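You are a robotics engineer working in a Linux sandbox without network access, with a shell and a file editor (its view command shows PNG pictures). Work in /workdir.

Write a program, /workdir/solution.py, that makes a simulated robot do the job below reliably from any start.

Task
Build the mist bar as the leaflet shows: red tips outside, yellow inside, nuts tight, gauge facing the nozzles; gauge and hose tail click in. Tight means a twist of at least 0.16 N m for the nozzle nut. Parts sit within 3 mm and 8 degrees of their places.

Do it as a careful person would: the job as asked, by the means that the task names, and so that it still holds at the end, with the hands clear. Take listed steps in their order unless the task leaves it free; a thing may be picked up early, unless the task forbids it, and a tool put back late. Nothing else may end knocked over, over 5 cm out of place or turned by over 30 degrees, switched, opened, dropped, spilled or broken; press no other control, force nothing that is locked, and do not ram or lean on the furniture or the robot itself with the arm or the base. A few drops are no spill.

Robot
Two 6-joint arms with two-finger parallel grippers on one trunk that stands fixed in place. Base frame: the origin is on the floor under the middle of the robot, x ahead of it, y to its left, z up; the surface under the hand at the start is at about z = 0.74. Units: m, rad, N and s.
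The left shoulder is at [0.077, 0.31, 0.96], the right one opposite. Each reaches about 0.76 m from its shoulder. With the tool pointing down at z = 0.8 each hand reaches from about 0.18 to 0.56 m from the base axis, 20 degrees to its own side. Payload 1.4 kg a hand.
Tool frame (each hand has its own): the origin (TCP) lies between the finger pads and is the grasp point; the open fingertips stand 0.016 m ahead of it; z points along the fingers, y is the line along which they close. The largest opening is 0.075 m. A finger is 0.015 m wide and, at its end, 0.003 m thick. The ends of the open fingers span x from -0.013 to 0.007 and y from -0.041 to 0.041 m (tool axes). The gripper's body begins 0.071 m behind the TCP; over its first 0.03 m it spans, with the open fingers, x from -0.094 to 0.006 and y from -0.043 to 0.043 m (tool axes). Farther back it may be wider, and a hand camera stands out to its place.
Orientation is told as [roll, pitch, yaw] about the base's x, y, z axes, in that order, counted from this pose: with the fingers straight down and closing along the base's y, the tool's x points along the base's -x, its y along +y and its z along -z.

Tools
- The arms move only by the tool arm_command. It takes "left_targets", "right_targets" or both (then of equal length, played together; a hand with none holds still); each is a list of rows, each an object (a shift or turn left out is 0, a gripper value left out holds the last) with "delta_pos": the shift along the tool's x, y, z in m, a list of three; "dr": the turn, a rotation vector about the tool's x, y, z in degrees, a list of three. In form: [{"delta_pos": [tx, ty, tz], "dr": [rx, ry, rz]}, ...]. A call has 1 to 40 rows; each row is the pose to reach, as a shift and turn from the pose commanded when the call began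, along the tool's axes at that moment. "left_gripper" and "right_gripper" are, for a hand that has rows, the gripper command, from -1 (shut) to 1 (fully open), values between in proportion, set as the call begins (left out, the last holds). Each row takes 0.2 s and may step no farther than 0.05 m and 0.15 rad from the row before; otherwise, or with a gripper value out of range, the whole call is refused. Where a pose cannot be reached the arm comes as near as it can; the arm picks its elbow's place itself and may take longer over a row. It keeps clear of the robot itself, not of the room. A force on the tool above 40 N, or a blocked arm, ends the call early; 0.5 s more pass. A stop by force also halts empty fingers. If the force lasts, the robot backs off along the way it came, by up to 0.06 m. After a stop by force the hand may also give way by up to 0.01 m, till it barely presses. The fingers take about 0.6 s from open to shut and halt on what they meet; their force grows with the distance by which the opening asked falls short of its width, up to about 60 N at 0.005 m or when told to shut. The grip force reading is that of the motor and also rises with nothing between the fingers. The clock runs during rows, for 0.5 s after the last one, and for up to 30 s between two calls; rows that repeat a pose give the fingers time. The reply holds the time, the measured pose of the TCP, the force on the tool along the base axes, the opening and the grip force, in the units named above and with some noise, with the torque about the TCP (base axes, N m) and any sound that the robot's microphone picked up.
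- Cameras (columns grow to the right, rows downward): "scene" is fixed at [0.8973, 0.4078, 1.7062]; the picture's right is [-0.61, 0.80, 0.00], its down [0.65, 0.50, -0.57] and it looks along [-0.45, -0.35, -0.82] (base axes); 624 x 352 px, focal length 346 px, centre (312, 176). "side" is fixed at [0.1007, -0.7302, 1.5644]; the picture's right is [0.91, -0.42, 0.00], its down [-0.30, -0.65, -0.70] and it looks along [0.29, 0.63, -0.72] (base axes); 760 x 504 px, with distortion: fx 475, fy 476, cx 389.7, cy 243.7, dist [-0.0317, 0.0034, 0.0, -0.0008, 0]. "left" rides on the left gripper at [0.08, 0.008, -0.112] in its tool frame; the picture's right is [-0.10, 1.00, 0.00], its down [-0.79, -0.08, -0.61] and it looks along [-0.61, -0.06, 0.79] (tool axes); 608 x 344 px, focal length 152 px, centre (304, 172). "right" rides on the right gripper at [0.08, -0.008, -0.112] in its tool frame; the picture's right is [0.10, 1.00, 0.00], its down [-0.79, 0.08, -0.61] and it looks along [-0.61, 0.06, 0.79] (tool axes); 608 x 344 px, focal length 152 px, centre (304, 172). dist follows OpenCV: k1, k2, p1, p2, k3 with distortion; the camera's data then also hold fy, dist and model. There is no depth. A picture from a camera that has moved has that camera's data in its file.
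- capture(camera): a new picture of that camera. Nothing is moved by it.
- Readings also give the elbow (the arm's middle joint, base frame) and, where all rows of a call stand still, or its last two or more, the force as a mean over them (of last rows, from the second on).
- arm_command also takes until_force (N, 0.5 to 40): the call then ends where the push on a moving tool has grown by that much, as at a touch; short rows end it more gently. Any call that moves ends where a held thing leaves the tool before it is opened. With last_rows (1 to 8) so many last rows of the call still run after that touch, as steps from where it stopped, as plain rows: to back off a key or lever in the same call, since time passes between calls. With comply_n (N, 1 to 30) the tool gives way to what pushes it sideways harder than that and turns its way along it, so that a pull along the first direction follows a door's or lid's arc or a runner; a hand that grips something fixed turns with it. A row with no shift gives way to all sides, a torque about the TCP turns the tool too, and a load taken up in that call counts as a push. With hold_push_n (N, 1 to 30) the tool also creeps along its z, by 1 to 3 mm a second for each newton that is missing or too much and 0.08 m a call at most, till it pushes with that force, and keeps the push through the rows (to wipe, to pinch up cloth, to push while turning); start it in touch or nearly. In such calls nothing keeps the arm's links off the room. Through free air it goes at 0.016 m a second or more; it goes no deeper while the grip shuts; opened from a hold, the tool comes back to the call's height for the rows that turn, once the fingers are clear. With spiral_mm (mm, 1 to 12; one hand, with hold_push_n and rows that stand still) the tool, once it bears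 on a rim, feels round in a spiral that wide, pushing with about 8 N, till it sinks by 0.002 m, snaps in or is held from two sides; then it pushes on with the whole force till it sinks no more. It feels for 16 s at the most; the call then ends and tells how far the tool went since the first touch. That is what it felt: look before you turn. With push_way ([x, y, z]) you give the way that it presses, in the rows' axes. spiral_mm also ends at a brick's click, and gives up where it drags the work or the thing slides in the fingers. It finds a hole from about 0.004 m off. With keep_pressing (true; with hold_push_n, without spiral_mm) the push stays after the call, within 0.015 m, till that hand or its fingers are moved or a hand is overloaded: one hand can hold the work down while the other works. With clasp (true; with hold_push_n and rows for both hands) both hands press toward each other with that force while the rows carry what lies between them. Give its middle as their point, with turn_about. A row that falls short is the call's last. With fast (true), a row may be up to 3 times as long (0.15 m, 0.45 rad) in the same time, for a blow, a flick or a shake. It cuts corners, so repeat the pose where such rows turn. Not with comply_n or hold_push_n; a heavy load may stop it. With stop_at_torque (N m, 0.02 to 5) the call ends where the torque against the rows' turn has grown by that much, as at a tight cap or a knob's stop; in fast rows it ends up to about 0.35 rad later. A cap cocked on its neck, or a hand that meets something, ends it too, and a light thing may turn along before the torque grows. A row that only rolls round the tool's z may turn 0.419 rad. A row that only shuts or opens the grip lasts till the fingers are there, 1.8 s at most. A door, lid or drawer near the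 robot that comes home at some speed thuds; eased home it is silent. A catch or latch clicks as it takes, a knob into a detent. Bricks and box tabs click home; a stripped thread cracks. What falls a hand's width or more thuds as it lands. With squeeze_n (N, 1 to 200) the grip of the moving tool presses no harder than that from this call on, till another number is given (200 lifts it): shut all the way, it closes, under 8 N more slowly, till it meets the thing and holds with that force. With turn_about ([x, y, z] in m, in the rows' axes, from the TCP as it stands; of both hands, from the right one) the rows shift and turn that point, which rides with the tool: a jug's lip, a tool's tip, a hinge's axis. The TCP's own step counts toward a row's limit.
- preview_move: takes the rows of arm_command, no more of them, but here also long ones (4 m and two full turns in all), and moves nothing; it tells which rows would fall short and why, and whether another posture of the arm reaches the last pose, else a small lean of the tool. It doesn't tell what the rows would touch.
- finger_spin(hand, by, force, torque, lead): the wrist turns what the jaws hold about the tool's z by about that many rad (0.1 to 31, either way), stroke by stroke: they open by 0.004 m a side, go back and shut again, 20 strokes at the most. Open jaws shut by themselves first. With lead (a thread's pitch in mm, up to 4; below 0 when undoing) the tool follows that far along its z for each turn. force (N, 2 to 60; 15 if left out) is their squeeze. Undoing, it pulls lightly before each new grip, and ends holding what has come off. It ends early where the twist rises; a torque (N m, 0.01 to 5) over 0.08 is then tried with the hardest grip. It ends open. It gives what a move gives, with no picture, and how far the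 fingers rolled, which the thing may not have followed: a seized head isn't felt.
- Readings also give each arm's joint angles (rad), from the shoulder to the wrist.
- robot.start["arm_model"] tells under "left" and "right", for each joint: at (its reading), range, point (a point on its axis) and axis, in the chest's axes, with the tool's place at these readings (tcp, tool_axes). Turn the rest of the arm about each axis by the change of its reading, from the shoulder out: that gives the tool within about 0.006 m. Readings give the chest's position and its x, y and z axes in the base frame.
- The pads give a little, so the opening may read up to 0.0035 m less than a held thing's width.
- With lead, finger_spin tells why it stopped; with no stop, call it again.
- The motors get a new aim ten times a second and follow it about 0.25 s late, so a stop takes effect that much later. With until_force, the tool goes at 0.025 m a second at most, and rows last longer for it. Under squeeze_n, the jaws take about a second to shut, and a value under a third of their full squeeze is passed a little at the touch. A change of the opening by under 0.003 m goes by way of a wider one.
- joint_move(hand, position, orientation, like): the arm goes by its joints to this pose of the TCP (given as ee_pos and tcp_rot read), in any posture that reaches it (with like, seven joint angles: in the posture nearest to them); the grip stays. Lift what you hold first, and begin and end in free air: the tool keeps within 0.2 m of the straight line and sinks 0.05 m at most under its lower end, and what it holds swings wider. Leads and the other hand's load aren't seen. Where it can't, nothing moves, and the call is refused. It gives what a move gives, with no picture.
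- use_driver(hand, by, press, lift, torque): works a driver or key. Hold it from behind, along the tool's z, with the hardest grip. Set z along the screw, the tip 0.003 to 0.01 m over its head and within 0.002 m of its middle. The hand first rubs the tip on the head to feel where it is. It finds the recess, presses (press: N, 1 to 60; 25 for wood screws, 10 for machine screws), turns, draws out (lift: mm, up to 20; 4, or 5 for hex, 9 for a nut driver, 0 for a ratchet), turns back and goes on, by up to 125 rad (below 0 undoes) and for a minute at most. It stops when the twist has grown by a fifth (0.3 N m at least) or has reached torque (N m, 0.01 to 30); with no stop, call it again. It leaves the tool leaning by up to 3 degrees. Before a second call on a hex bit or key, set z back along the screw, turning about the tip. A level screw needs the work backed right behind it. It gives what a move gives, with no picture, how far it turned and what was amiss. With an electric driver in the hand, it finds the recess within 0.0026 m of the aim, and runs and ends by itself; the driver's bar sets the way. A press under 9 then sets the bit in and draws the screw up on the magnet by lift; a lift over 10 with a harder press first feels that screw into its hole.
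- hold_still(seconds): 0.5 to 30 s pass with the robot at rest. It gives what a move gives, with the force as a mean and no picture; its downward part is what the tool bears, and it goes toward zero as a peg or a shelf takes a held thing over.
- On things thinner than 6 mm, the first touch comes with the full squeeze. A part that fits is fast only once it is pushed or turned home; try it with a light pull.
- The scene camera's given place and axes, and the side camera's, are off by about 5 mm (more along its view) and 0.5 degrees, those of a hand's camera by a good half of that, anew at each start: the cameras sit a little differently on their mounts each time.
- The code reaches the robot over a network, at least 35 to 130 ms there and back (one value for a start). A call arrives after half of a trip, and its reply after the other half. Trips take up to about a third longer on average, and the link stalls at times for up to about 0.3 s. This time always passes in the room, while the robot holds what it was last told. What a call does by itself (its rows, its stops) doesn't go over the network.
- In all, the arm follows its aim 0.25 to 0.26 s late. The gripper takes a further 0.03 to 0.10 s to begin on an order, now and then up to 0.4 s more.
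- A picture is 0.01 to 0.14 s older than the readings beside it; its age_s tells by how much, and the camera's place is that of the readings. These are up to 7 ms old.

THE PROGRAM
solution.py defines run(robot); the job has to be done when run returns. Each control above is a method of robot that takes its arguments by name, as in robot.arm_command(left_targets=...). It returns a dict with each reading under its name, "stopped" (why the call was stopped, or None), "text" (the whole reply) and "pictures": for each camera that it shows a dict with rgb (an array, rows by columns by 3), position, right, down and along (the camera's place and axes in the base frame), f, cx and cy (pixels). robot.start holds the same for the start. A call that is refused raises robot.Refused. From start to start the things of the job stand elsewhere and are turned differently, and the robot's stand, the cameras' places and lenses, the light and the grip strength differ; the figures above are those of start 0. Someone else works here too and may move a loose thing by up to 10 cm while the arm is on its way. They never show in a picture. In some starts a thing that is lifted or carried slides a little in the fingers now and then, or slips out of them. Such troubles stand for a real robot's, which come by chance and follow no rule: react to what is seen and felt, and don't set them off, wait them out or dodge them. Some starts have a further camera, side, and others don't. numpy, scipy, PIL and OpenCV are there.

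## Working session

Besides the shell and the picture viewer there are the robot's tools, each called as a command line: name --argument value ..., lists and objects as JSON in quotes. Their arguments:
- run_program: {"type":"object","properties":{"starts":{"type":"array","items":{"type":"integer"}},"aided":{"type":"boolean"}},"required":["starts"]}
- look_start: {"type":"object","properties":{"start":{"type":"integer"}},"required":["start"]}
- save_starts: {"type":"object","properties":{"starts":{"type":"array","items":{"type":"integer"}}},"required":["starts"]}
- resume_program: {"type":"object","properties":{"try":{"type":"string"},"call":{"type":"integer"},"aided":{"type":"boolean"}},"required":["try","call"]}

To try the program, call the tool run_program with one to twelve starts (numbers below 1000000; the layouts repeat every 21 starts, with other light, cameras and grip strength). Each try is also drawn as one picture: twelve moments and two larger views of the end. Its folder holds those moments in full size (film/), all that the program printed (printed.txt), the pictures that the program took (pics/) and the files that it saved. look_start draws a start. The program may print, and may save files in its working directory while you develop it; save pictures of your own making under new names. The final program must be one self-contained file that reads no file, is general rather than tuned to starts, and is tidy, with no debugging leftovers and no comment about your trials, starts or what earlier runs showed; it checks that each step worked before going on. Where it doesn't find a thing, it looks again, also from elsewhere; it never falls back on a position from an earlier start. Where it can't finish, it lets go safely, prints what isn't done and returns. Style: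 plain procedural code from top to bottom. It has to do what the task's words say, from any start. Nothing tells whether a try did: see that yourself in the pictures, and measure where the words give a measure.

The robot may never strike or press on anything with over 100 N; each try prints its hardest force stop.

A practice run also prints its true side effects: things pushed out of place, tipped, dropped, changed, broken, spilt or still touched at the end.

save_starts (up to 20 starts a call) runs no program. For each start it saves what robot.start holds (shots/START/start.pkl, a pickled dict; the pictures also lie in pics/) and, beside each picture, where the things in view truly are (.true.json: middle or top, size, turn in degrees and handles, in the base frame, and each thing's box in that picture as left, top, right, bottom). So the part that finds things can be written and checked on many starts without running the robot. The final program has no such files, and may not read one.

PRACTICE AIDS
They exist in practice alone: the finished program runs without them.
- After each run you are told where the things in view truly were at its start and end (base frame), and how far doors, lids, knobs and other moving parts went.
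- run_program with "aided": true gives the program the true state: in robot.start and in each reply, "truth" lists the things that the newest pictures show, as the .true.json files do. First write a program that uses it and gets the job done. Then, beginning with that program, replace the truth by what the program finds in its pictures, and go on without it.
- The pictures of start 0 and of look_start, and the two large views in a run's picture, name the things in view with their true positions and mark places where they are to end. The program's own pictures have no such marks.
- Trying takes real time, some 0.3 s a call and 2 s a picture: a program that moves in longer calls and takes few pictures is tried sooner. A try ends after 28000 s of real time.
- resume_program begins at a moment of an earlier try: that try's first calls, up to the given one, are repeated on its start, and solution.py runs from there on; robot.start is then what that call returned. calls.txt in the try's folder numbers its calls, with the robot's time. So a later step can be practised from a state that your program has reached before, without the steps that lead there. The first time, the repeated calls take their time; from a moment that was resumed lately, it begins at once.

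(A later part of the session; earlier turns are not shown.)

```bash
cd /workdir && wc -l src/* && cat src/g_plan.py
```

```text
   154 src/a_base.py
   100 src/b_shapes.py
   177 src/c_see.py
   174 src/d_calib.py
   323 src/e_move.py
   218 src/f_survey.py
   329 src/g_plan.py
   386 src/h_hand.py
   198 src/y_run.py
    90 src/z_debug.py
  2149 total
# ---------------------------------------------------------------- looking closely

WATCH = ([(swing, .27, .22, .08) for swing in (.7, .25, -.25, -.75)]
         + [(swing, .45, .19, .38) for swing in (-.7, -.3, .1, .55)])


def viewpoints(w, hand, target, heights, backs):
    """Reachable tool poses that show a point clear of the fingers, and the camera's places."""
    turned, tilt, height, back, aside = (axis.ravel() for axis in np.meshgrid(
        np.arange(-1.25, 1.3, .25), np.arange(.05, 1.1, .2), heights, backs, (-.07, 0, .07)))
    heading = bearing(hand, target) + turned
    poses = (frame(target) @ turn("z", heading) @ pinch(np.c_[-back, aside, height], 0, tilt))
    cameras = poses @ w.arm[hand].mount
    x, y, z = apply_all(inv(cameras), target[None])[:, 0].T
    good = ((leeway(w, hand, poses) > .11) & (np.abs(x) < 1.1 * z)
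            & (y > -.85 * z) & (y < -.25 * z))
    if w.arm[hand].part:
        good &= np.abs(x) > .3 * z
    return poses[good], cameras[good, :3, 3]


def look_from_best(w, hand, poses, worth, search=False):
    """Takes a picture from the worthiest of the poses that has room."""
    solids, shape = obstacles(w), hand_shape(w, hand, w.arm[hand].gap)
    for some in np.array_split(poses[np.argsort(-worth)], len(poses) // 40 + 1):
        roomy = some[clearance(some, shape, solids) > .02]
        if len(roomy):
            travel(w, hand, roomy[0])
            break
    return look(w, hand, search)


def study_manifold(w, hand, count):
    """Calibrates an arm by looking at the manifold in postures that differ widely."""
    views = []
    for _ in range(count):
        target = apply(manifold_pose(w.x), [0, 0, .05])
        poses, eyes = viewpoints(w, hand, target, (.08, .13), (0, .05, .1))
        q = joints_for(w, hand, poses) * [2, 1, 1, 1, 1, .5]
        novelty = np.min([norm(q - v.q * [2, 1, 1, 1, 1, .5]) for v in views or [w.arm[hand]]], 0)
        views.append(look_from_best(w, hand, poses, novelty - 8 * norm(eyes - target), True))
    return views


def survey(w):
    """Looks over the whole table with all cameras and finds what is on it."""
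    views = []
    for hand in HANDS:
        for swing, *posture in WATCH:
            travel(w, hand, watch_pose(hand, swing + .2 * np.sin(2 * w.surveys), *posture), .01)
            views.append(capture(w, hand))
        calibrate_fingers(w, views[-len(WATCH):])
        park(w, hand)
    views += [capture(w, camera) for camera in w.fixed]
    w.surveys += 1
    for view in views:
        calibrate(Record(x=w.x, P=w.P.copy(), fitted=w.fitted), view, True)
    for view in sorted(views, key=lambda view: -view.clarity):
        calibrate(w, view, True)
    if all(view.manifold is None for view in views):
        return
    wanted = [kind for step, (kind, _) in enumerate(STEPS) if step not in w.fitted]
    for closer in (True, False):
        for view in views:
            view.pose = camera_pose(w.x, view)
        find_furniture(w, views)
        find_parts(w, views, wanted)
        note_parts(w)  #D
        if not closer or w.calibrated and len(w.parts) == len(wanted):
            break
        for hand in HANDS[::-1]:
            views += study_manifold(w, hand, 3 if w.calibrated else 7)
        w.calibrated = True


def dial_side(views, T):
    """Positive if the gauge at T shows its dial toward its -y, negative if toward its +y."""
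    steps = np.stack(np.meshgrid(*[np.linspace(-.019, .019, 39)] * 2), -1)
    evidence = 0
    for view in views:
        eye = apply(inv(T), view.pose[:3, 3]) - [0, 0, .054]
        facing = -eye[1] / norm(eye)
        face = apply(T, steps @ [[1, 0, 0], [0, 0, 1]] + [0, -.011 * np.sign(facing), .054])
        usable = in_sight(view, face) & (norm(steps) < .017)
        if abs(facing) > .35 and usable.sum() > 500:
            light = np.log(sample(view.tones, pixels(view, apply(inv(view.pose), face)))[..., 0] + 8)
            ink = (cv2.morphologyEx(light, cv2.MORPH_BLACKHAT, np.ones((9, 9))))[usable]
            log("   dial", view.index, round(facing, 2), np.percentile(ink, [50, 90, 98]).round(3))  #D
            evidence += facing * np.clip(np.percentile(ink, 98) / .15 - 1, -1, 1)
    return evidence


def refine(w, part, views, sigma, widths):
    """Fits a part afresh near where it is believed to be; False if it is seen to be gone."""
    for view in views:
        view.pose = camera_pose(w.x, view)
    spec, others = KINDS[part.kind], screens(w, views, mark(part), part)
    wobble = .001 if part.upright else 25 * sigma
    if part.upright:
        part.T = frame(mark(part)) @ turn("z", yaw_of(part.T)) @ up(-spec.mark)
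    doubt = doubt_at(inv(part.T) @ frame(mark(part)), [sigma] * 3, wobble, wobble, 25 * sigma)
    found = fit(views, spec.body, part.T, doubt, widths, others)
    share = overlap(views[-1:], part.kind, found.T, others)
    log("   refine", part.kind, "%.2f %.2f" % (found.score, share), ((found.T - part.T)[:3, 3] * 1e3).round(1))  #D
    there = share + found.score > .5
    if there:
        part.T = found.T
    return there or hidden(w, part, views[-1].pose[:3, 3])


def hidden(w, part, eyes):
    """From which of the places something else hides a part."""
    sights = (eyes - mark(part)).reshape(-1, 3)
    return (entry(obstacles(w, part), mark(part), sights) < 1).any(0).reshape(eyes.shape[:-1])


def look_at(w, hand, part, views):
    """Adds a close view of a part, from a side that the views so far lack."""
    gauge = part.kind == "gauge"
    target = apply(part.T, [0, 0, .04]) if gauge else mark(part)
    poses, eyes = viewpoints(w, hand, target, (.045, .07, .1), (-.02, .02, .06, .11, .16))
    reach = norm(eyes - target)
    way = (eyes - target) / reach[:, None]
    worth = -6 * np.maximum(reach, .13) + .6 * np.minimum(way[:, 2], .65) - hidden(w, part, eyes)
    worth -= .1 * norm(joints_for(w, hand, poses) - w.arm[hand].q)
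    before = np.array([view.pose[:3, 3] for view in views] or [BASE[hand] + [0, 0, .2]]) - target
    worth += np.minimum(norm(way[:, None] - before / norm(before)[:, None]).min(1), .8 if views else .4)
    worth += gauge * np.minimum(np.abs(way @ part.T[:3, 1]), .65) * 2
    views.append(look_from_best(w, hand, poses, worth))
    for view in views:
        view.pose = camera_pose(w.x, view)


def inspect(w, hand, part):
    """Measures a part from close by, from two or more sides; False if it is not there."""
    views = []
    look_at(w, hand, part, views)
    while len(views) < 5:
        look_at(w, hand, part, views)
        found = locate(w, part.kind, views, mark(part), part)
        log("   locate", part.kind, "%.2f %.2f %.2f" % (found.merit, found.score, found.overlap), round(np.degrees(lean(found.T))), versus(w, found))  #D
        if found.overlap > .35:
            sure = found.merit > 1.3 - .1 * len(views) and abs(lean(found.T) - lean(part.T)) < .5
            part.T, part.upright, part.views = found.T, found.upright, views
            side = dial_side(views, part.T) if part.kind == "gauge" else 1
            part.T = part.T @ turn("z", np.pi * (side < 0))
            if sure and abs(side) > .2 or len(views) == 5 and found.merit > .8:
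                return True
        elif len(views) > 2:
            break
    return False


# ---------------------------------------------------------------- planning grasps

TILTS = np.radians(np.r_[-120:-60:10, -65:40:5, 40:80:2, 80:100:5, 100:160:8])
AWKWARD = (np.maximum(TILTS - .35, 0) / .55) ** 2 + (np.minimum(TILTS - .2, 0) / .7) ** 2


def grasps(kind, slant=0):
    """Tool poses in a part's frame, by side and tilt.

    Slanted grasps hold less well, but lift the camera off the table and so reach farther.
    For that the gauge is instead taken by its near edge, or across the corners of its rim."""
    if kind == "gauge" and slant:
        edge = pinch([-.014, 0, .002], slant / 2, TILTS)
        across = turn("x", 1.5 * slant) @ pinch([0, 0, 0], .4 * np.sign(slant) + slant / 4, TILTS)
        return up(.054) @ turn("z", np.arange(4)[:, None] * np.pi / 2) @ np.array([edge, across] * 2)
    sides = np.linspace(0, 2 * np.pi, 4 if kind == "gauge" else 36, endpoint=False)
    by_flange = ("tip" in kind) & (np.abs(TILTS - .33) > 1.6)
    return (up(np.where(by_flange, .0052, KINDS[kind].hold)) @ pinch([0, 0, 0], sides[:, None], TILTS)
            @ up(-.0015 * bool(slant)) @ turn("z", slant))


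def width_of(kind, grasp):
    """How wide a part is between the fingers of the tool at the poses grasp in its frame."""
    if kind == "gauge":
        flat = np.abs(grasp[..., 1, 1])
        return .0216 * flat + .049 * (flat < .7) * norm(grasp[..., ::2, 1])
    return np.where((grasp @ up(PINCH))[..., 2, 3] < .009, .017, KINDS[kind].width)[()]


def opening_for(kind, width):
    return np.minimum(width + (.028 if kind == "gauge" else .016), .075).round(3)


def off_surface(poses, level, gap):
    """The poses, raised as far as keeps the open fingertips above a level."""
    lowest = apply_all(poses, np.vstack([finger(side, gap)[:4] for side in (-1, 1)]))[..., 2].min(-1)
    return up(np.maximum(level + .0005 - lowest, 0)) @ poses


def level_under(w, kind, T):
    """The height of the surface under a part, corrected by where the part is seen to rest."""
    level = surface(w, apply(T, [0, 0, KINDS[kind].hold]))
    return level + np.clip(underside(kind, T) - level, -.002, .004)


def effort(w, hand, poses, gap, solids):
    """A cost for each tool pose: low with room and reach to spare, inf without."""
    q, above = joints_for(w, hand, poses), up(.035) @ poses
    slack = np.minimum(leeway(w, hand, poses), leeway(w, hand, above))
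    shape, cost = hand_shape(w, hand, gap, load=False), np.full(slack.shape, np.inf)
    ok = (slack > .015) & (apply_all(poses, shape[-1:, :3])[..., 0, 2] > TABLE)
    tips, body = shape[shape[:, 2] > -.01], shape[shape[:, 2] <= -.01]
    near = clearance(poses[ok], tips, solids)
    room = clearance(np.stack([poses[ok], above[ok]]), body, solids).min(0)
    cost[ok] = np.where((room > 0) & (near > -.003), 3 * np.exp(-near / .002) + 3 * np.exp(-room / .005)
                        + 2 * np.exp(-slack[ok] / .15) + .2 * (q[ok][:, 4:] ** 2).sum(1), np.inf)
    return cost


def efforts(w, part, T, slant=0):
    """The cost of each grasp of a part at the pose T, by hand, side and tilt."""
    options, solids = grasps(part.kind, slant), obstacles(w, part)
    gaps = opening_for(part.kind, width_of(part.kind, options))
    poses, cost = T @ options, np.full((2,) + options.shape[:2], np.inf)
    for (i, hand), gap in itertools.product(enumerate(HANDS), np.unique(gaps)):
        lifted = off_surface(poses, level_under(w, part.kind, T), gap)
        lift, askew = (lifted - poses)[..., 2, 3], poses[..., 2, 1] ** 2
        some = (lift < .008) & (askew < .25) & (gaps == gap)
        cost[i, some] = (400 * lift + 20 * askew)[some] + effort(w, hand, lifted[some], gap, solids)
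    return cost


def first_efforts(w, part):
    """The cost of each grasp of a part where it is, and the slant that goes with it."""
    slants, tables = np.array([0, -.02, .02, -.12, .12, -.22, .22, -.35, .35]), []
    for slant in slants:
        poses, cost = part.T @ grasps(part.kind, slant), efforts(w, part, part.T, slant)
        for i, hand in enumerate(HANDS):
            cost[i] += 2 * hidden(w, part, (poses @ w.arm[hand].mount)[..., :3, 3]) + .7 * (hand != w.busy)
        for trouble in troubles(w, part):
            unlike = norm(norm(poses[..., :3, :3] - trouble.T[:3, :3]))
            cost[HANDS.index(trouble.hand)] += 1.5 * np.exp(-(unlike / .5) ** 2)
        tables.append(cost + 2 * bool(slant) + 6 * abs(slant))
        if tables[0].min() < 4:
            break
    return np.min(tables, 0), slants[np.argmin(tables, 0)]


def free_spots(w, part):
    """Open places on the table or a board that are handy for one arm or for both."""
    room, points = w.table, GRID + [0, 0, .012]
    for solid in obstacles(w, part):
        if any(np.allclose(solid.T, board.T) for board in w.boards):
            edge = (np.abs(apply(inv(solid.T), points)) - solid.half)[..., :2].max(-1)
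            room = np.minimum(room, 2 * np.abs(edge))
        else:
            low = solid.T[2, 3] < TABLE + .015 and not solid.colour
            room = np.minimum(room, distance(solid, points) * (1.6 if low else 1))
    room = np.where(room > .045, np.minimum(room, .08), -np.inf) - .03 * norm(GRID - mark(part))
    left, right = (norm((GRID - BASE[hand])[..., :2]) for hand in HANDS)
    return [GRID[cell] for reach, count in ((left, 2), (right, 2), (np.maximum(left, right), 4),
                                            (np.minimum(left, right) - .2, 2))
            for cell in peaks(room - .3 * np.abs(reach - .4), .07, -1, count)]


def rough_grasp(w, part, limit):
    """A plan to take a part from any side at all, if there is one that costs less than limit."""
    body, solids = corners(placed(part.T, KINDS[part.kind].body)), obstacles(w, part)
    middle = apply(part.T, [0, 0, .054]) if part.kind == "gauge" else (body.min(0) + body.max(0)) / 2
    heading, tilt, ahead = (axis.ravel() for axis in np.meshgrid(
        np.arange(-1.6, 1.61, .1), np.arange(-.3, 1.21, .1), (-.004, 0, .004)))
    plan, level = None, level_under(w, part.kind, part.T)
    for hand in HANDS:
        poses = pinch(middle, bearing(hand, middle) + heading, tilt) @ frame(np.outer(ahead, [1, 0, 0]))
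        widths = 2 * np.abs(apply_all(inv(poses), body)[..., 1]).max(1)
        gaps = (widths + .016).round(2)
        for gap in np.unique(gaps[gaps < .075]):
            some = np.flatnonzero(gaps == gap)
            cost = (effort(w, hand, off_surface(poses[some], level, gap), gap, solids)
                    + 100 * widths[some] + 200 * np.abs(ahead[some]))
            if cost.min() < limit:
                limit, best = cost.min(), some[cost.argmin()]
                log("   ROUGH", part.kind, hand, round(limit, 1), heading[best].round(1), tilt[best].round(1), ahead[best], widths[best].round(3))  #D
                plan = Record(hand=hand, grasp=inv(part.T) @ poses[best], width=widths[best], shaky=True)
    return plan


def route(w, part, last):
    """The first leg of the easiest way to a goal: a hand, its grasp, and a stopover if any.

    last is the cost of each grasp at the goal."""
    first, slants = first_efforts(w, part)
    rough = rough_grasp(w, part, first.min() - 8) if first.min() > 10 else None
    if rough or not np.isfinite(first).any():
        return rough
    stops, tables = [part.T, None], [first, np.broadcast_to(last, first.shape)]
    gauge, yaws = part.kind == "gauge", np.arange(12) * np.pi / 6
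    standing = [(yaw, 0) for yaw in (yaws if gauge else [0])]
    toll = 7 if gauge else 4
    for ways, enough in (([], toll + 2), (standing, 2 * toll + 7),
                         ([(yaw, KINDS[part.kind].lying) for yaw in yaws], np.inf)):
        for spot, way in itertools.product(free_spots(w, part) if ways else [], ways):
            stops.append(resting(w, part.kind, spot, *way))
            tables.append(efforts(w, part, stops[-1]) + toll / 2)
        costs = np.array([t if gauge else t.min(1, keepdims=True) for t in tables])
        legs = np.array([(c + costs).min((1, 2, 3)) for c in costs])
        rest = np.where(np.arange(len(stops)) == 1, 0, np.inf)
        for _ in range(3):
            rest[2:] = (legs + rest).min(1)[2:]
        if (legs[0] + rest).min() < first.min() + enough:
            stop = np.argmin(legs[0] + rest)
            best = np.unravel_index(np.argmin(first + costs[stop]), first.shape)
            log("   route", part.kind, HANDS[best[0]], "tilt", round(np.degrees(TILTS[best[2]])), "cost %.1f %.1f" % (first[best], (legs[0] + rest).min()), "slant", slants[best], "side", best[1], "" if stop == 1 else "VIA %s %d" % (stops[stop][:3, 3].round(3), np.degrees(lean(stops[stop]))))  #D
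            grasp = grasps(part.kind, slants[best])[best[1:]]
            return Record(hand=HANDS[best[0]], grasp=grasp, width=width_of(part.kind, grasp),
                          stop=stops[stop], shaky=gauge and slants[best] != 0)
    return rough_grasp(w, part, np.inf)


def in_the_way(w, part, seat):
    """A loose part that had better be moved before this one is taken to its seat, or None."""
    others = [p for p in w.parts if p is not part and len(troubles(w, p)) < 2]
    for other in others:
        if norm(mark(other) - (manifold_pose(w.x) @ seat)[:3, 3]) < .035:
            return other
    least, blocker = first_efforts(w, part)[0].min() - 3, None
    for other in others if least > 3 else []:
        if norm(mark(other) - mark(part)) < .22:
            rest = Record(**{**vars(w), "parts": [p for p in w.parts if p is not other]})
            cost = first_efforts(rest, part)[0].min()
            if cost < least:
                least, blocker = cost, other
    if blocker: log("   BLOCKER", blocker.kind, mark(blocker), least)  #D
    return blocker
```

```bash
cd /workdir && cat src/h_hand.py
```

```text
# ---------------------------------------------------------------- handling parts

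SQUEEZE = 50
FAR = .58                                           # m from a shoulder, where grasps grow scarce
DRAG = .04                                          # m, a stroke that slides a far part nearer
NOTCH = .061                                        # rad, a step of a stroke at a nut
FREE_TURN = 17                                      # rad that a nut runs freely at least
LEAD = .00024                                       # m that a nut sinks for each rad
NUT_OPENING = .044                                  # m between the fingers as they go back round a nut
IDLE_TWIST = .07                                    # N m that the joints' friction shows, about
FIRM_TWIST = .27                                    # N m, well beyond what counts as tight


def in_fingers(kind, grasp):
    """Where a part comes to sit when the fingers shut on it: centred, and square to them."""
    askew, hold, turned = np.angle(complex(*grasp[1, :2]) ** 4) / 4, KINDS[kind].hold, np.eye(3)
    if kind != "gauge" or np.abs(grasp[1, :2]).max() > .95:
        grasp = grasp @ turn("z", askew * (kind == "gauge"))
        square = grasp[:3, :2] @ grasp[1, :2]
        turned = Rotation.align_vectors([[0, 1, 0]], [square / norm(square)])[0].as_matrix()
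    return frame(apply(grasp, [0, 0, hold]) * [1, 0, 1], turned @ grasp[:3, :3]) @ up(-hold)


def holds(w, hand):
    arm = w.arm[hand]
    return arm.part is not None and arm.gap > .003


def let_go(w, hand, opening):
    """Eases the arm, opens the fingers and draws them straight up."""
    arm = w.arm[hand]
    command(w, hand, list(np.linspace(arm.aim, arm.q, 4)[1:]))
    ease(w, hand, opening)
    arm.part = None
    rise(w, hand, .035, step=.006)


def close_on(w, hand, part, plan):
    """Shuts the fingers softly, and squeezes only if the part then sits well between them."""
    arm, width = w.arm[hand], plan.width
    grip(w, hand, width + .004, 4, squeeze_n=6)
    for _ in range(4):
        before = arm.gap
        if not width + .001 < grip(w, hand, 0, 4) < before - .001:
            break
    log("   gap", arm.gap, round(width, 4), (apply(inv(part.T) @ tool(w, hand), [0, 0, PINCH]) * 1e3).round(1))  #D
    held, rough = inv(tool(w, hand)) @ part.T, plan.shaky and part.kind != "gauge"
    held = held if rough else in_fingers(part.kind, held)
    arm.part, part.grasp, part.taken = part, held, held
    if rough:
        return grip(w, hand, 0, 4, squeeze_n=10) > .006
    if abs(arm.gap - width) > .004:
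        return False
    if width < .02 and len(troubles(w, part)) < 2:
        regard(w, hand)
        if norm(((part.grasp - held) @ up(KINDS[part.kind].hold))[:3, 3]) > .003:
            return False
    return abs(grip(w, hand, 0, 4, squeeze_n=SQUEEZE) - width) < .0025


def approach(w, hand, part, pose, opening=None):
    """Brings the tool down to a pose in a part's frame, by sight; False if it gets not there."""
    arm, gap, nudges = w.arm[hand], opening or w.arm[hand].gap, 0
    goal = off_surface(part.T @ pose, level_under(w, part.kind, part.T), gap)
    shape = hand_shape(w, hand, gap)
    lowest = apply(goal, shape[shape[:, 2] > 0, :3])[:, 2].min()
    top = corners(placed(part.T, KINDS[part.kind].body))[:, 2].max()
    travel(w, hand, up(max(top + .008 - lowest, 0)) @ goal, opening)
    view = look(w, hand)
    there = refine(w, part, part.views + [view], .004, (3, 1.8, 1))
    for attempt in range(6):
        there = there and not arm.adrift and refine(w, part, [view], .001, (2.5, 1.5, .8))
        goal = off_surface(part.T @ pose, level_under(w, part.kind, part.T), gap)
        miss = ((goal - tool(w, hand)) @ up(PINCH))[:3, 3]
        log("   take", attempt, (miss * 1e3).round(1), versus(w, part))  #D
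        if not there or norm(miss) < .001 * 1.7 ** nudges or attempt == 5:
            break
        if norm(miss) < .007:
            nudge(w, hand, [0, 0, PINCH], apply(goal, [0, 0, PINCH]))
            nudges += 1
        else:
            follow(w, hand, vertical(w, hand, goal, -miss[2], .001, .004), exact=True)
        view = look(w, hand)
    return there and norm(miss * [1, 1, .5]) < .004


def take(w, hand, part, plan):
    """Grips a part and lifts it; False if that fails."""
    part.opening = opening_for(part.kind, plan.width)
    if approach(w, hand, part, plan.grasp, part.opening) and close_on(w, hand, part, plan):
        w.parts = [p for p in w.parts if p is not part]
    else:
        w.arm[hand].part = None
        grip(w, hand, part.opening)
    rise(w, hand, .025, step=.007)
    return holds(w, hand)


def regard(w, hand, search=False):
    """Takes a picture and measures in it how the held part sits in the fingers."""
    part, view = w.arm[hand].part, look(w, hand, search)
    views, T = [within(view, view.bare)], tool(w, hand)
    others = screens(w, views, apply(T, [0, 0, .03]))
    sight = inv(part.taken) @ up(PINCH) @ turn("y", -.58)
    firm, slid = (fit(views, KINDS[part.kind].body, T @ part.taken,
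                      doubt_at(sight, move, .0005, move / 2, .01, swing, .01), widths, others)
                  for move, swing, widths in ((.0014, .012, (3, 1.8, 1, .7)), (.003, .15, (4, 3, 1.8, 1, .7))))
    log("   held %.2f %.2f %.2f" % (firm.score, slid.score, overlap(views, part.kind, firm.T, others)), *[(unshift(inv(T @ part.taken @ sight) @ f.T @ sight) * 1e3).round(1)[[0, 1, 2, 4]] for f in (firm, slid)], w.arm[hand].gap, "SLID" * int(slid.score > firm.score + .1), versus(w, part, firm.T))  #D
    part.grasp = inv(T) @ firm.T
    if slid.score > firm.score + .1:
        part.grasp = part.taken = inv(T) @ slid.T
    return view


def bring(w, hand, places, height):
    """Carries the held part to a height over the handiest of the places; returns its index."""
    part = w.arm[hand].part
    poses = places @ inv(part.grasp)
    levels = np.array([surface(w, point) for point in places[:, :3, 3]])
    cost = effort(w, hand, off_surface(poses, levels, part.opening), part.opening, obstacles(w))
    cost += 20 * poses[:, 2, 1] ** 2 + 2 * (1 - places[:, 2, 2]) + norm((poses - tool(w, hand))[:, :3, 3])
    best = np.argmin(cost)
    log("   bring cost %.1f" % cost[best])  #D
    for _ in range(3 if np.isfinite(cost[best]) else 0):
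        if holds(w, hand) and travel(w, hand, up(height) @ poses[best]) and holds(w, hand):
            return best
    return None


def spins(kind):
    """The turns about its own axis that make no difference to a part."""
    return turn("z", np.arange(1 if kind == "gauge" else 48) * np.pi / 24)


def set_down(w, hand, places):
    """Puts the held part down at one of the places; False if it cannot be brought there."""
    part = w.arm[hand].part
    if bring(w, hand, places, .02) is None:
        return False
    regard(w, hand)
    best, height = bring(w, hand, places, .012), .012
    if best is None:
        return False
    part.T, part.upright = places[best], lean(places[best]) < .1
    goal = part.T @ inv(part.grasp)
    for aim in np.arange(-.003, -.014, -.002):
        moved = follow(w, hand, vertical(w, hand, goal, height, aim, .0025))
        height = (tool(w, hand) - goal)[2, 3]
        log("   lower", round(aim * 1e3, 1), round(height * 1e3, 1))  #D
        if not moved or height > aim + .003:
            break
    let_go(w, hand, part.opening)
    w.parts.append(part)
    log("   set down", versus(w, part))  #D
    return True


def put_aside(w, hand, shun=(9, 9, 9)):
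    """Frees a hand: what it holds goes to an open place away from shun, standing if it can."""
    part, spots = w.arm[hand].part, free_spots(w, w.arm[hand].part)
    ways = list(itertools.product(np.arange(8) * np.pi / 4, (0, KINDS[part.kind].lying)))
    choices = [[resting(w, part.kind, spot, *way) @ spins(part.kind)[::3] for way in ways
                for spot in spots if norm(spot - shun) > apart] for apart in (.23, .1, 0)]
    anyhow = [pinch(spot, bearing(hand, spot), .3) @ part.grasp for spot in spots]
    choices.append([up([surface(w, T[:3, 3]) - underside(part.kind, T)]) @ T for T in anyhow])
    for places in choices:
        if holds(w, hand) and places and set_down(w, hand, np.vstack(places)):
            return
    log("   LOST", part.kind, w.arm[hand].gap)  #D
    let_go(w, hand, part.opening)


def push(w, hand, force):
    """Bears straight down on the held part, so that it may slide; returns how far it sank."""
    arm, T = w.arm[hand], tool(w, hand)
    arm.load = arm.aim - arm.q
    follow(w, hand, vertical(w, hand, T, 0, -.001, .002), exact=True,
           load=pressing(hand, arm.q, arm.part.grasp[:3, 3], force))
    log("     push", force, ((tool(w, hand) - T)[:3, 3] * 1e3).round(1), w.heard)  #D
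    return (T - tool(w, hand))[2, 3]


def foot_over(w, hand, seat):
    """Where the held part's foot is seen, from its seat; None if it is gone or has keeled over."""
    if w.arm[hand].gap < .89 * KINDS[w.arm[hand].part.kind].width:
        return None
    view = regard(w, hand, True)
    manifold = manifold_pose(w.x) if view.manifold is None else view.manifold
    return (tool(w, hand) @ w.arm[hand].part.grasp - manifold @ seat)[:3, 3]


def hover(w, hand, seat, aim):
    """Brings the held part's foot, upright, to a place just over its seat; False if it cannot."""
    arm, part = w.arm[hand], w.arm[hand].part
    for _ in range(5):
        held, port = tool(w, hand) @ part.grasp, manifold_pose(w.x) @ seat
        if arm.adrift or lean(held) > .07 or norm((held - port)[:2, 3] - aim[:2]) > .009:
            if bring(w, hand, port @ spins(part.kind), aim[2] + KINDS[part.kind].berth) is None:
                return False
        foot = foot_over(w, hand, seat)
        if foot is None:
            return False
        log("   dip aim", (aim * 1e3).round(1), "foot", (foot * 1e3).round(1), seated(w, part.kind, seat))  #D
        held, miss = tool(w, hand) @ part.grasp, aim - foot
        if lean(held) < .07 and norm(miss[:2]) < .009:
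            close = miss[2] > -.009
            nudge(w, hand, part.grasp[:3, 3], held[:3, 3] + miss * [1, 1, close])
            if close:
                return True
            rise(w, hand, miss[2] + .002, step=.003)
    return False


def outcomes(spec, feet, aimed):
    """For places where a dip may have ended, how well each fits entering and missing the port."""
    off, depth, to_go = norm(feet[:, :2]), min(spec.rims) - feet[:, 2], feet[:, 2] - spec.rest
    on_rim, at_rest = 1 / (1 + (np.array([depth, to_go]) / .0006) ** 4)
    fits, sunk = 1 / (1 + (off / spec.play) ** 6), ramp(depth, .0025, .004) * (to_go > -.002)
    stopped = on_rim + .05 * (depth < 0) + .1 * (off > .008) + 1e-4
    return np.array([(fits + .2 * (off < .007)) * (at_rest + .3 * sunk),
                     (1 - .7 * np.maximum(fits, aimed)) * stopped])


def feel_in(w, hand, seat):
    """Dips the held part at its port till it enters; False if it does not.

    One camera leaves the part's place uncertain, most of all along the line of sight.  A
    cloud of possible errors is weighed by how deep each dip went, and tells where to dip next."""
    arm, part, random = w.arm[hand], w.arm[hand].part, np.random.default_rng(0)
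    spec, top = KINDS[part.kind], max(KINDS[part.kind].rims) + .003
    regard(w, hand)
    if bring(w, hand, manifold_pose(w.x) @ seat @ spins(part.kind), top + spec.berth) is None:
        return False
    sight = tool(w, hand)[:3, :3] @ (part.grasp - arm.mount)[:3, 3]
    depth = np.hypot(.0011, 1.2 * norm((part.grasp - part.taken)[:3, 3]))
    errors = random.standard_t(4, (1000, 5)) @ np.vstack(
        [depth * sight / norm(sight), .0008 * sight / norm(sight) * [1, 1, 0], .0004 * np.eye(3)])
    close = np.exp(-(norm(errors[:, None, :2] - errors[:, :2]) / spec.play) ** 2)
    weights = missed = np.ones(len(errors))
    for _ in range(12):
        likeliest = np.argmax(close @ missed)
        if not hover(w, hand, seat, np.r_[-errors[likeliest, :2], top]):
            break
        slope = tool(w, hand)[2, :3] @ jacobian(hand, arm.q)[:3, 1]
        inch(w, hand, -.006 / slope * np.eye(6)[1])
        if len(spec.rims) > 1:
            follow(w, hand, vertical(w, hand, tool(w, hand), 0, -np.ptp(spec.rims), .002))
        for force in (2, 3.5):
            push(w, hand, force)
        foot = foot_over(w, hand, seat)
        if foot is None:
            break
        entered, missed = weights * outcomes(spec, foot + errors, close[likeliest])
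        weights = entered + missed
        log("       foot", _, (foot * 1e3).round(1), "in %.2f" % (entered.sum() / weights.sum()), seated(w, part.kind, seat))  #D
        if entered.sum() > .85 * weights.sum():
            return True
        rise(w, hand, max(top + .001 - foot[2], .003), step=.003)
    rise(w, hand, .03)
    return False


def press_home(w, hand):
    """Pushes the held part down, harder and harder, until it clicks."""
    force = 3
    for _ in range(20):
        if "snap" in w.heard or force > 20 or w.arm[hand].adrift:
            break
        if push(w, hand, force) < .001:
            force += 3
    return "snap" in w.heard


def seen_seated(w, hand, kind, seat):
    """Views from two sides or more that show a part at its seat; none if it is not there."""
    part, views = Record(kind=kind), [look(w, hand, True)]
    for _ in range(3):
        part.T = manifold_pose(w.x) @ seat
        look_at(w, hand, part, views)
        port = manifold_pose(w.x) @ seat
        for view in views:
            if view.manifold is not None:
                view.pose = manifold_pose(w.x) @ view.on_manifold
        others = screens(w, views, mark(part))
        found = fit(views, KINDS[kind].body, port, spread(.002, .002, .003, .08, .08, .1), (3, 1.8, .8), others)
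        off, share = unshift(inv(port) @ found.T), overlap(views, kind, found.T, others)
        log("   seated? %.2f %.2f" % (found.score, share), (off * 1e3).round(1), seated(w, kind, seat))  #D
        middle = apply(found.T, [0, 0, KINDS[kind].mark])
        sights = np.array([view.pose[:3, 3] for view in views]) - middle
        across = np.cross(middle - apply(port, [0, 0, KINDS[kind].mark]), sights)
        if (share + found.score > .75 and (norm(across) / norm(sights)).max() < .0014 + .0004 * len(views)
                and norm(off[3:]) < .07 * len(views)):
            return views
    return []


def widest_stroke(w, seat):
    """The hand and the tool poses for a long clockwise stroke at a nut, with room to spare."""
    point, best = apply(manifold_pose(w.x) @ seat, [0, 0, .016]), (-np.inf, None, None)
    solids = [s for s in obstacles(w) if norm((s.T[:3, 3] - point)[:2]) > .002]
    for hand, tilt in itertools.product(HANDS, np.radians(np.arange(10, 71, 2.5))):
        poses = pinch(point, bearing(hand, point) - NOTCH * np.arange(-20, 21), tilt) @ up(.004)
        slack = leeway(w, hand, up([[0], [.035]]) @ poses).min(0)
        room = clearance(poses, hand_shape(w, hand, NUT_OPENING), solids)
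        for least_room, least_slack, risk in ((.007, .1, 0), (.005, .08, 2), (.003, .06, 5), (0, .02, 14)):
            good = (room > least_room) & (slack > least_slack)
            for usable, group in itertools.groupby(range(len(poses)), good.__getitem__):
                arc = poses[list(group)]
                worth = (8 * np.log(len(arc)) - risk - 4 * abs(tilt - .35)
                         - norm(point - BASE[hand]) + .5 * (hand == w.busy))
                if usable and len(arc) > 4 and worth > best[0]:
                    best = worth, hand, arc
                    DBG.risk = risk  #D
    if best[1]: log("   stroke", best[1], len(best[2]), round(180 - np.degrees(lean(best[2][0]))), "risk", DBG.risk)  #D
    return best[1:]


def stroke(w, hand, path, nut):
    """Grips a nut and turns it along a path, warily near its end; True once it is tight.

    The median of the nut's torque readings so far is the joints' own friction."""
    arm, strain, rest = w.arm[hand], np.zeros(1), path[1:]
    ease(w, hand, 0, squeeze_n=.8 * SQUEEZE)
    while rest and grips_nut(arm):
        count = 1 if strain[-1] > .1 or nut.firm else max(3, int((FREE_TURN - nut.turned) / NOTCH))
        before, rows, rest = tool(w, hand), rest[:count], rest[count:]
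        follow(w, hand, rows[::-2][::-1])
        nut.turned -= unshift(tool(w, hand) @ inv(before))[5]
        nut.twists.append(w.reply[hand + "_torque"][2])
        strain = np.array(nut.twists[-6:]) - np.median(nut.twists)
        log("     twist", len(rest), nut.twists[-1], arm.gap, w.reply[hand + "_ft_force"], w.heard)  #D
        if (strain[-1] > FIRM_TWIST or (strain > .17).all()) and grips_nut(arm):
            nut.twists += [IDLE_TWIST] * 6
            return True
    return False


def grips_nut(arm):
    return abs(arm.gap - KINDS["nut"].width) < .002 and not arm.adrift


def strokes(w, hand, arc, nut):
    """Comes down on a nut, makes some strokes along an arc and lets go; True if it got tight."""
    way_in = vertical(w, hand, arc[0], .035, .003, .006)
    for _ in range(max(4, 100 // len(arc))):
        path = within_limits(w, hand, up(.003 - min(nut.turned, 19) * LEAD) @ arc)
        follow(w, hand, way_in + path[:1], exact=True)
        tight = stroke(w, hand, path, nut)
        log("   turned", round(np.degrees(nut.turned)), tight)  #D
        if tight or not grips_nut(w.arm[hand]):
            break
        ease(w, hand, NUT_OPENING)
        way_in = path[:0:-2]
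    let_go(w, hand, NUT_OPENING)
    return tight


def tighten(w, step):
    """Screws a nut down till it has taken a firm twist in two grips running and is seen home."""
    nut, seat, unsure = w.loose[step], STEPS[step][1], 0
    for _ in range(12):
        (hand, arc), planned, before = widest_stroke(w, seat), manifold_pose(w.x), nut.turned
        if hand is None or unsure == 4:
            break
        arc = arc[len(arc) // 4:] if nut.firm else arc
        travel(w, hand, up(.035) @ arc[0], NUT_OPENING)
        seen = look(w, hand, True).manifold is not None
        correction = manifold_pose(w.x) @ inv(planned)
        if not seen or norm((correction @ arc[0] - arc[0])[:3, 3]) > .005:
            unsure += 1
            study_manifold(w, hand, unsure)
            continue
        firm = strokes(w, hand, correction @ arc, nut)
        if firm and nut.firm and nut.turned - before < 1 and seen_seated(w, hand, "nut", seat):
            w.fitted[step] = STEPS[step]
            del w.loose[step]
            return
        nut.firm = firm
        if not firm and nut.turned - before < .1:
            break
    survey(w)
    heights = np.linspace(KINDS["nut"].rest, 0, 3)
    if not any(seen_seated(w, hand or "right", "nut", seat @ up(height)) for height in heights):
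        del w.fitted[step], w.loose[step]
```

```bash
cd /workdir && cat src/y_run.py
```

```text
# ---------------------------------------------------------------- the job

def begin(robot):
    """The program's picture of the world, before it has looked round."""
    w = Record(robot=robot, x=np.zeros(51), furniture=[], parts=[], troubles=[], fitted={},
               busy=None, heard="", loose={}, surveys=0, in_vain=0, calibrated=False,
               P=spread(ARM_DOUBT, ARM_DOUBT, CAMERA_DOUBT, CAMERA_DOUBT, PLACE_DOUBT),
               fixed=[c for c in ("scene", "side") if c in robot.start["pictures"]],
               arm={hand: Record(trail=np.array([-FRICTION, FRICTION + PLAY]), q=0, load=0,
                                 part=None, adrift=True) for hand in HANDS})
    w.x[SLOT["manifold"]] = -5                      # out of the way until it has been seen
    read(w, robot.start)
    for hand, arm in w.arm.items():
        arm.aim = arm.q
        arm.mount = inv(arm.told) @ develop(hand, robot.start["pictures"][hand]).told
    return w


def candidates(w, step):
    """The loose parts that may go to a step's seat; left parts are best for left seats."""
    kind = STEPS[step][0]
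    seats = sorted((s for s in range(len(STEPS)) if STEPS[s][0] == kind and s not in w.fitted),
                   key=lambda s: (manifold_pose(w.x) @ STEPS[s][1])[1, 3])
    parts = sorted((p for p in w.parts if p.kind == kind), key=lambda p: mark(p)[1])
    port = (manifold_pose(w.x) @ STEPS[step][1])[:2, 3]
    costs = [abs(i - seats.index(step)) + .6 * len(troubles(w, p))
             - 3.5 * (norm(mark(p)[:2] - port) < .03) for i, p in enumerate(parts)]
    return [parts[i] for i in np.argsort(costs)]


def pick_up(w, part, last=0):
    """Lifts a part and returns the hand; None if that fails or it had to go to a stopover."""
    seen_by, there = [], True
    while there:
        plan = route(w, part, last)
        hand = plan.hand if plan else min(HANDS, key=lambda h: stretch(h, part))
        if seen_by[-1:] == [hand] or len(seen_by) > 2:
            break
        seen_by.append(hand)
        there = inspect(w, hand, part)
    if there and plan and take(w, hand, part, plan):
        if plan.shaky:
            put_aside(w, hand)
        elif plan.stop is None or not set_down(w, hand, plan.stop @ spins(part.kind)):
            return hand
        return None
    log("   NOT TAKEN" if there else "   GONE", part.kind, mark(part), plan is None)  #D
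    w.troubles.append(Record(kind=part.kind, place=mark(part), hand=hand,
                             T=part.T @ plan.grasp if there and plan else part.T))
    if there and not plan and part.kind != "gauge" and stretch(hand, part) > FAR:
        draw_near(w, hand, part)
    elif not there or len(troubles(w, part)) % 3 == 0:
        survey(w)
    return None


def stretch(hand, part):
    return norm((mark(part) - BASE[hand])[:2])


def best_drag(w, hand, part):
    """A tool pose that has the held gauge's foot behind a part, and the way to drag it."""
    arm, here, best = w.arm[hand], mark(part), (np.inf, None, None)
    heading, tilt, roll = (axis.ravel() for axis in np.meshgrid(
        np.arange(-.9, 1, .15), np.radians(np.arange(50, 84, 2)), np.arange(-.8, .9, .2)))
    poses = pinch([0, 0, 0], bearing(hand, here) + heading, tilt) @ turn("z", roll)
    held, body = poses @ arm.part.grasp, corners(placed(part.T, KINDS[part.kind].body))
    poses, axes = frame(-held[:, :3, 3]) @ poses, held[:, :3, 2]
    solids = [s for s in obstacles(w, part) if corners([s])[:, 2].max() > surface(w, here) + .002]
    for aside in (0, -.35, .35, -.7, .7):
        way = -turn("z", bearing(hand, here) + aside)[:3, 0]
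        foot = np.r_[here[:2], level_under(w, part.kind, part.T)] + way * ((body - here) @ way - .011).min()
        starts = frame(foot) @ up(.001 + .0045 * norm(axes[:, :2])) @ poses
        room = min(distance(s, here + np.outer([.015, .03], way)).min() for s in solids)
        cost = (sum(effort(w, hand, frame(way * d) @ starts, arm.gap, obstacles(w, part)) for d in (0, DRAG))
                + (axes @ way / .12) ** 2 + 3 * norm(axes[:, :2]) ** 2 + 4 * abs(aside) + 9 * (room < .012))
        if cost.min() < best[0]:
            best = cost.min(), starts[cost.argmin()], way
            log("   drag", aside, round(cost.min(), 1), np.array([heading, tilt, roll, axes @ way])[:, cost.argmin()].round(2))  #D
    return best[1:]


def draw_near(w, hand, part):
    """Slides a part that is beyond the fingers' reach nearer, with the foot of the gauge."""
    flat = np.full((2, 4, len(TILTS)), np.inf)
    flat[HANDS.index(hand)] = ((TILTS - 1.14) / .05) ** 2
    for _ in range(5):
        gauges = [p for p in w.parts if p.kind == "gauge"]
        if gauges and not holds(w, hand) and pick_up(w, gauges[0], flat) not in (None, hand):
            put_aside(w, w.busy)
    for _ in range(8):
        if not (holds(w, hand) and inspect(w, hand, part)
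                and stretch(hand, part) > FAR and first_efforts(w, part)[0].min() > 4):
            break
        regard(w, hand)
        start, way = best_drag(w, hand, part)
        if start is None:
            break
        if approach(w, hand, part, inv(part.T) @ start):
            steps = np.r_[np.linspace(0, DRAG, 21)[1:], DRAG - .003]
            follow(w, hand, within_limits(w, hand, frame(np.outer(steps, way)) @ tool(w, hand)))
            log("   dragged", look(w, hand).index, versus(w, part))  #D
            part.T = frame(way * DRAG * .9) @ part.T
        rise(w, hand, .035, step=.005)
    if w.arm[hand].part:
        put_aside(w, hand, mark(part))


def tip_is_missing(w, step, views):
    """Whether the views show no tip in a nut; if so, the tip's step is to be done again."""
    for earlier, (kind, seat) in list(w.fitted.items()):
        if "tip" in kind and seat[0, 3] == STEPS[step][1][0, 3]:
            top = placed(manifold_pose(w.x) @ seat, [rod(5, 13, 18, KINDS[kind].colour)])
            shown = np.concatenate([true_colours(view, top) for view in views])
            if len(shown) and shown.mean() < .15:
                log("   TIP MISSING", shown.mean())  #D
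                del w.fitted[earlier]
                return True
    return False


def insert(w, step):
    """Makes one try at putting a step's part into its port, or brings it a leg nearer."""
    (kind, seat), parts = STEPS[step], candidates(w, step)
    if not parts:
        survey(w)
        w.in_vain += not candidates(w, step)
        return False
    part, home = parts[0], seat @ up(KINDS[kind].rest)
    if (norm(mark(part) - apply(manifold_pose(w.x) @ home, [0, 0, KINDS[kind].mark])) < .012
            and kind != "nut" and seen_seated(w, min(HANDS, key=lambda h: stretch(h, part)), kind, home)):
        return True
    blocker = in_the_way(w, part, seat)
    if blocker:
        if hand := pick_up(w, blocker):
            put_aside(w, hand, mark(part))
        return False
    hand = pick_up(w, part, efforts(w, part, manifold_pose(w.x) @ seat) + AWKWARD)
    if hand is None:
        return False
    w.heard = ""
    entered = holds(w, hand) and feel_in(w, hand, seat)
    if holds(w, hand) and not entered:
        put_aside(w, hand)
        return False
    clicked = entered and kind in CLICK_IN and press_home(w, hand)
    let_go(w, hand, part.opening)
    views = seen_seated(w, hand, kind, home)
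    if clicked or views and not (kind == "nut" and tip_is_missing(w, step, views)):
        return True
    log("   NOT SEATED")  #D
    part.T, part.upright = manifold_pose(w.x) @ seat @ up(min(KINDS[kind].rims)), False
    if entered and inspect(w, hand, part):
        w.parts.append(part)
    else:
        survey(w)
    return False


def put_in(w, step):
    """Makes one try at a step of the leaflet, and notes its part as fitted once that is checked."""
    kind, seat = STEPS[step]
    if insert(w, step):
        w.fitted[step] = kind, seat @ up(KINDS[kind].rest)
        if kind == "nut":
            w.loose[step] = Record(turned=0, firm=False, twists=[IDLE_TWIST] * 8)


def to_do(w):
    """The jobs that are left, in order.  All nuts go on before any is turned, to shield the tips."""
    jobs = [(put_in, step) for step in range(len(STEPS)) if step not in w.fitted]
    early = sum(STEPS[step][0] not in CLICK_IN for _, step in jobs)
    return jobs[:early] + [(tighten, step) for step in w.loose] + jobs[early:]


def run(robot):
    robot = Spy(robot)  #D
    w, tried = begin(robot), []
    restore(w)  #D
    for hand in HANDS:
        park(w, hand)
    while (jobs := to_do(w)) and tried.count(jobs[0]) < 14 and w.in_vain < 3:
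        tried.append(jobs[0])
        job, step = jobs[0]
        log("STEP", step, STEPS[step][0], job.__name__, "call", DBG.n); checkpoint(w)  #D
        try:
            job(w, step)
        except (robot.Refused, np.linalg.LinAlgError, ValueError, cv2.error) as error:
            traceback.print_exc(file=sys.stdout)  #D
            print(f"A try at the {STEPS[step][0]} broke off: {error}")
            if w.busy and w.arm[w.busy].part:
                put_aside(w, w.busy)
            elif w.busy:
                let_go(w, w.busy, NUT_OPENING)
    for hand in HANDS:
        park(w, hand)
    for job, step in jobs:
        print("Not done:", job.__name__.replace("_", " "), STEPS[step][0])
```

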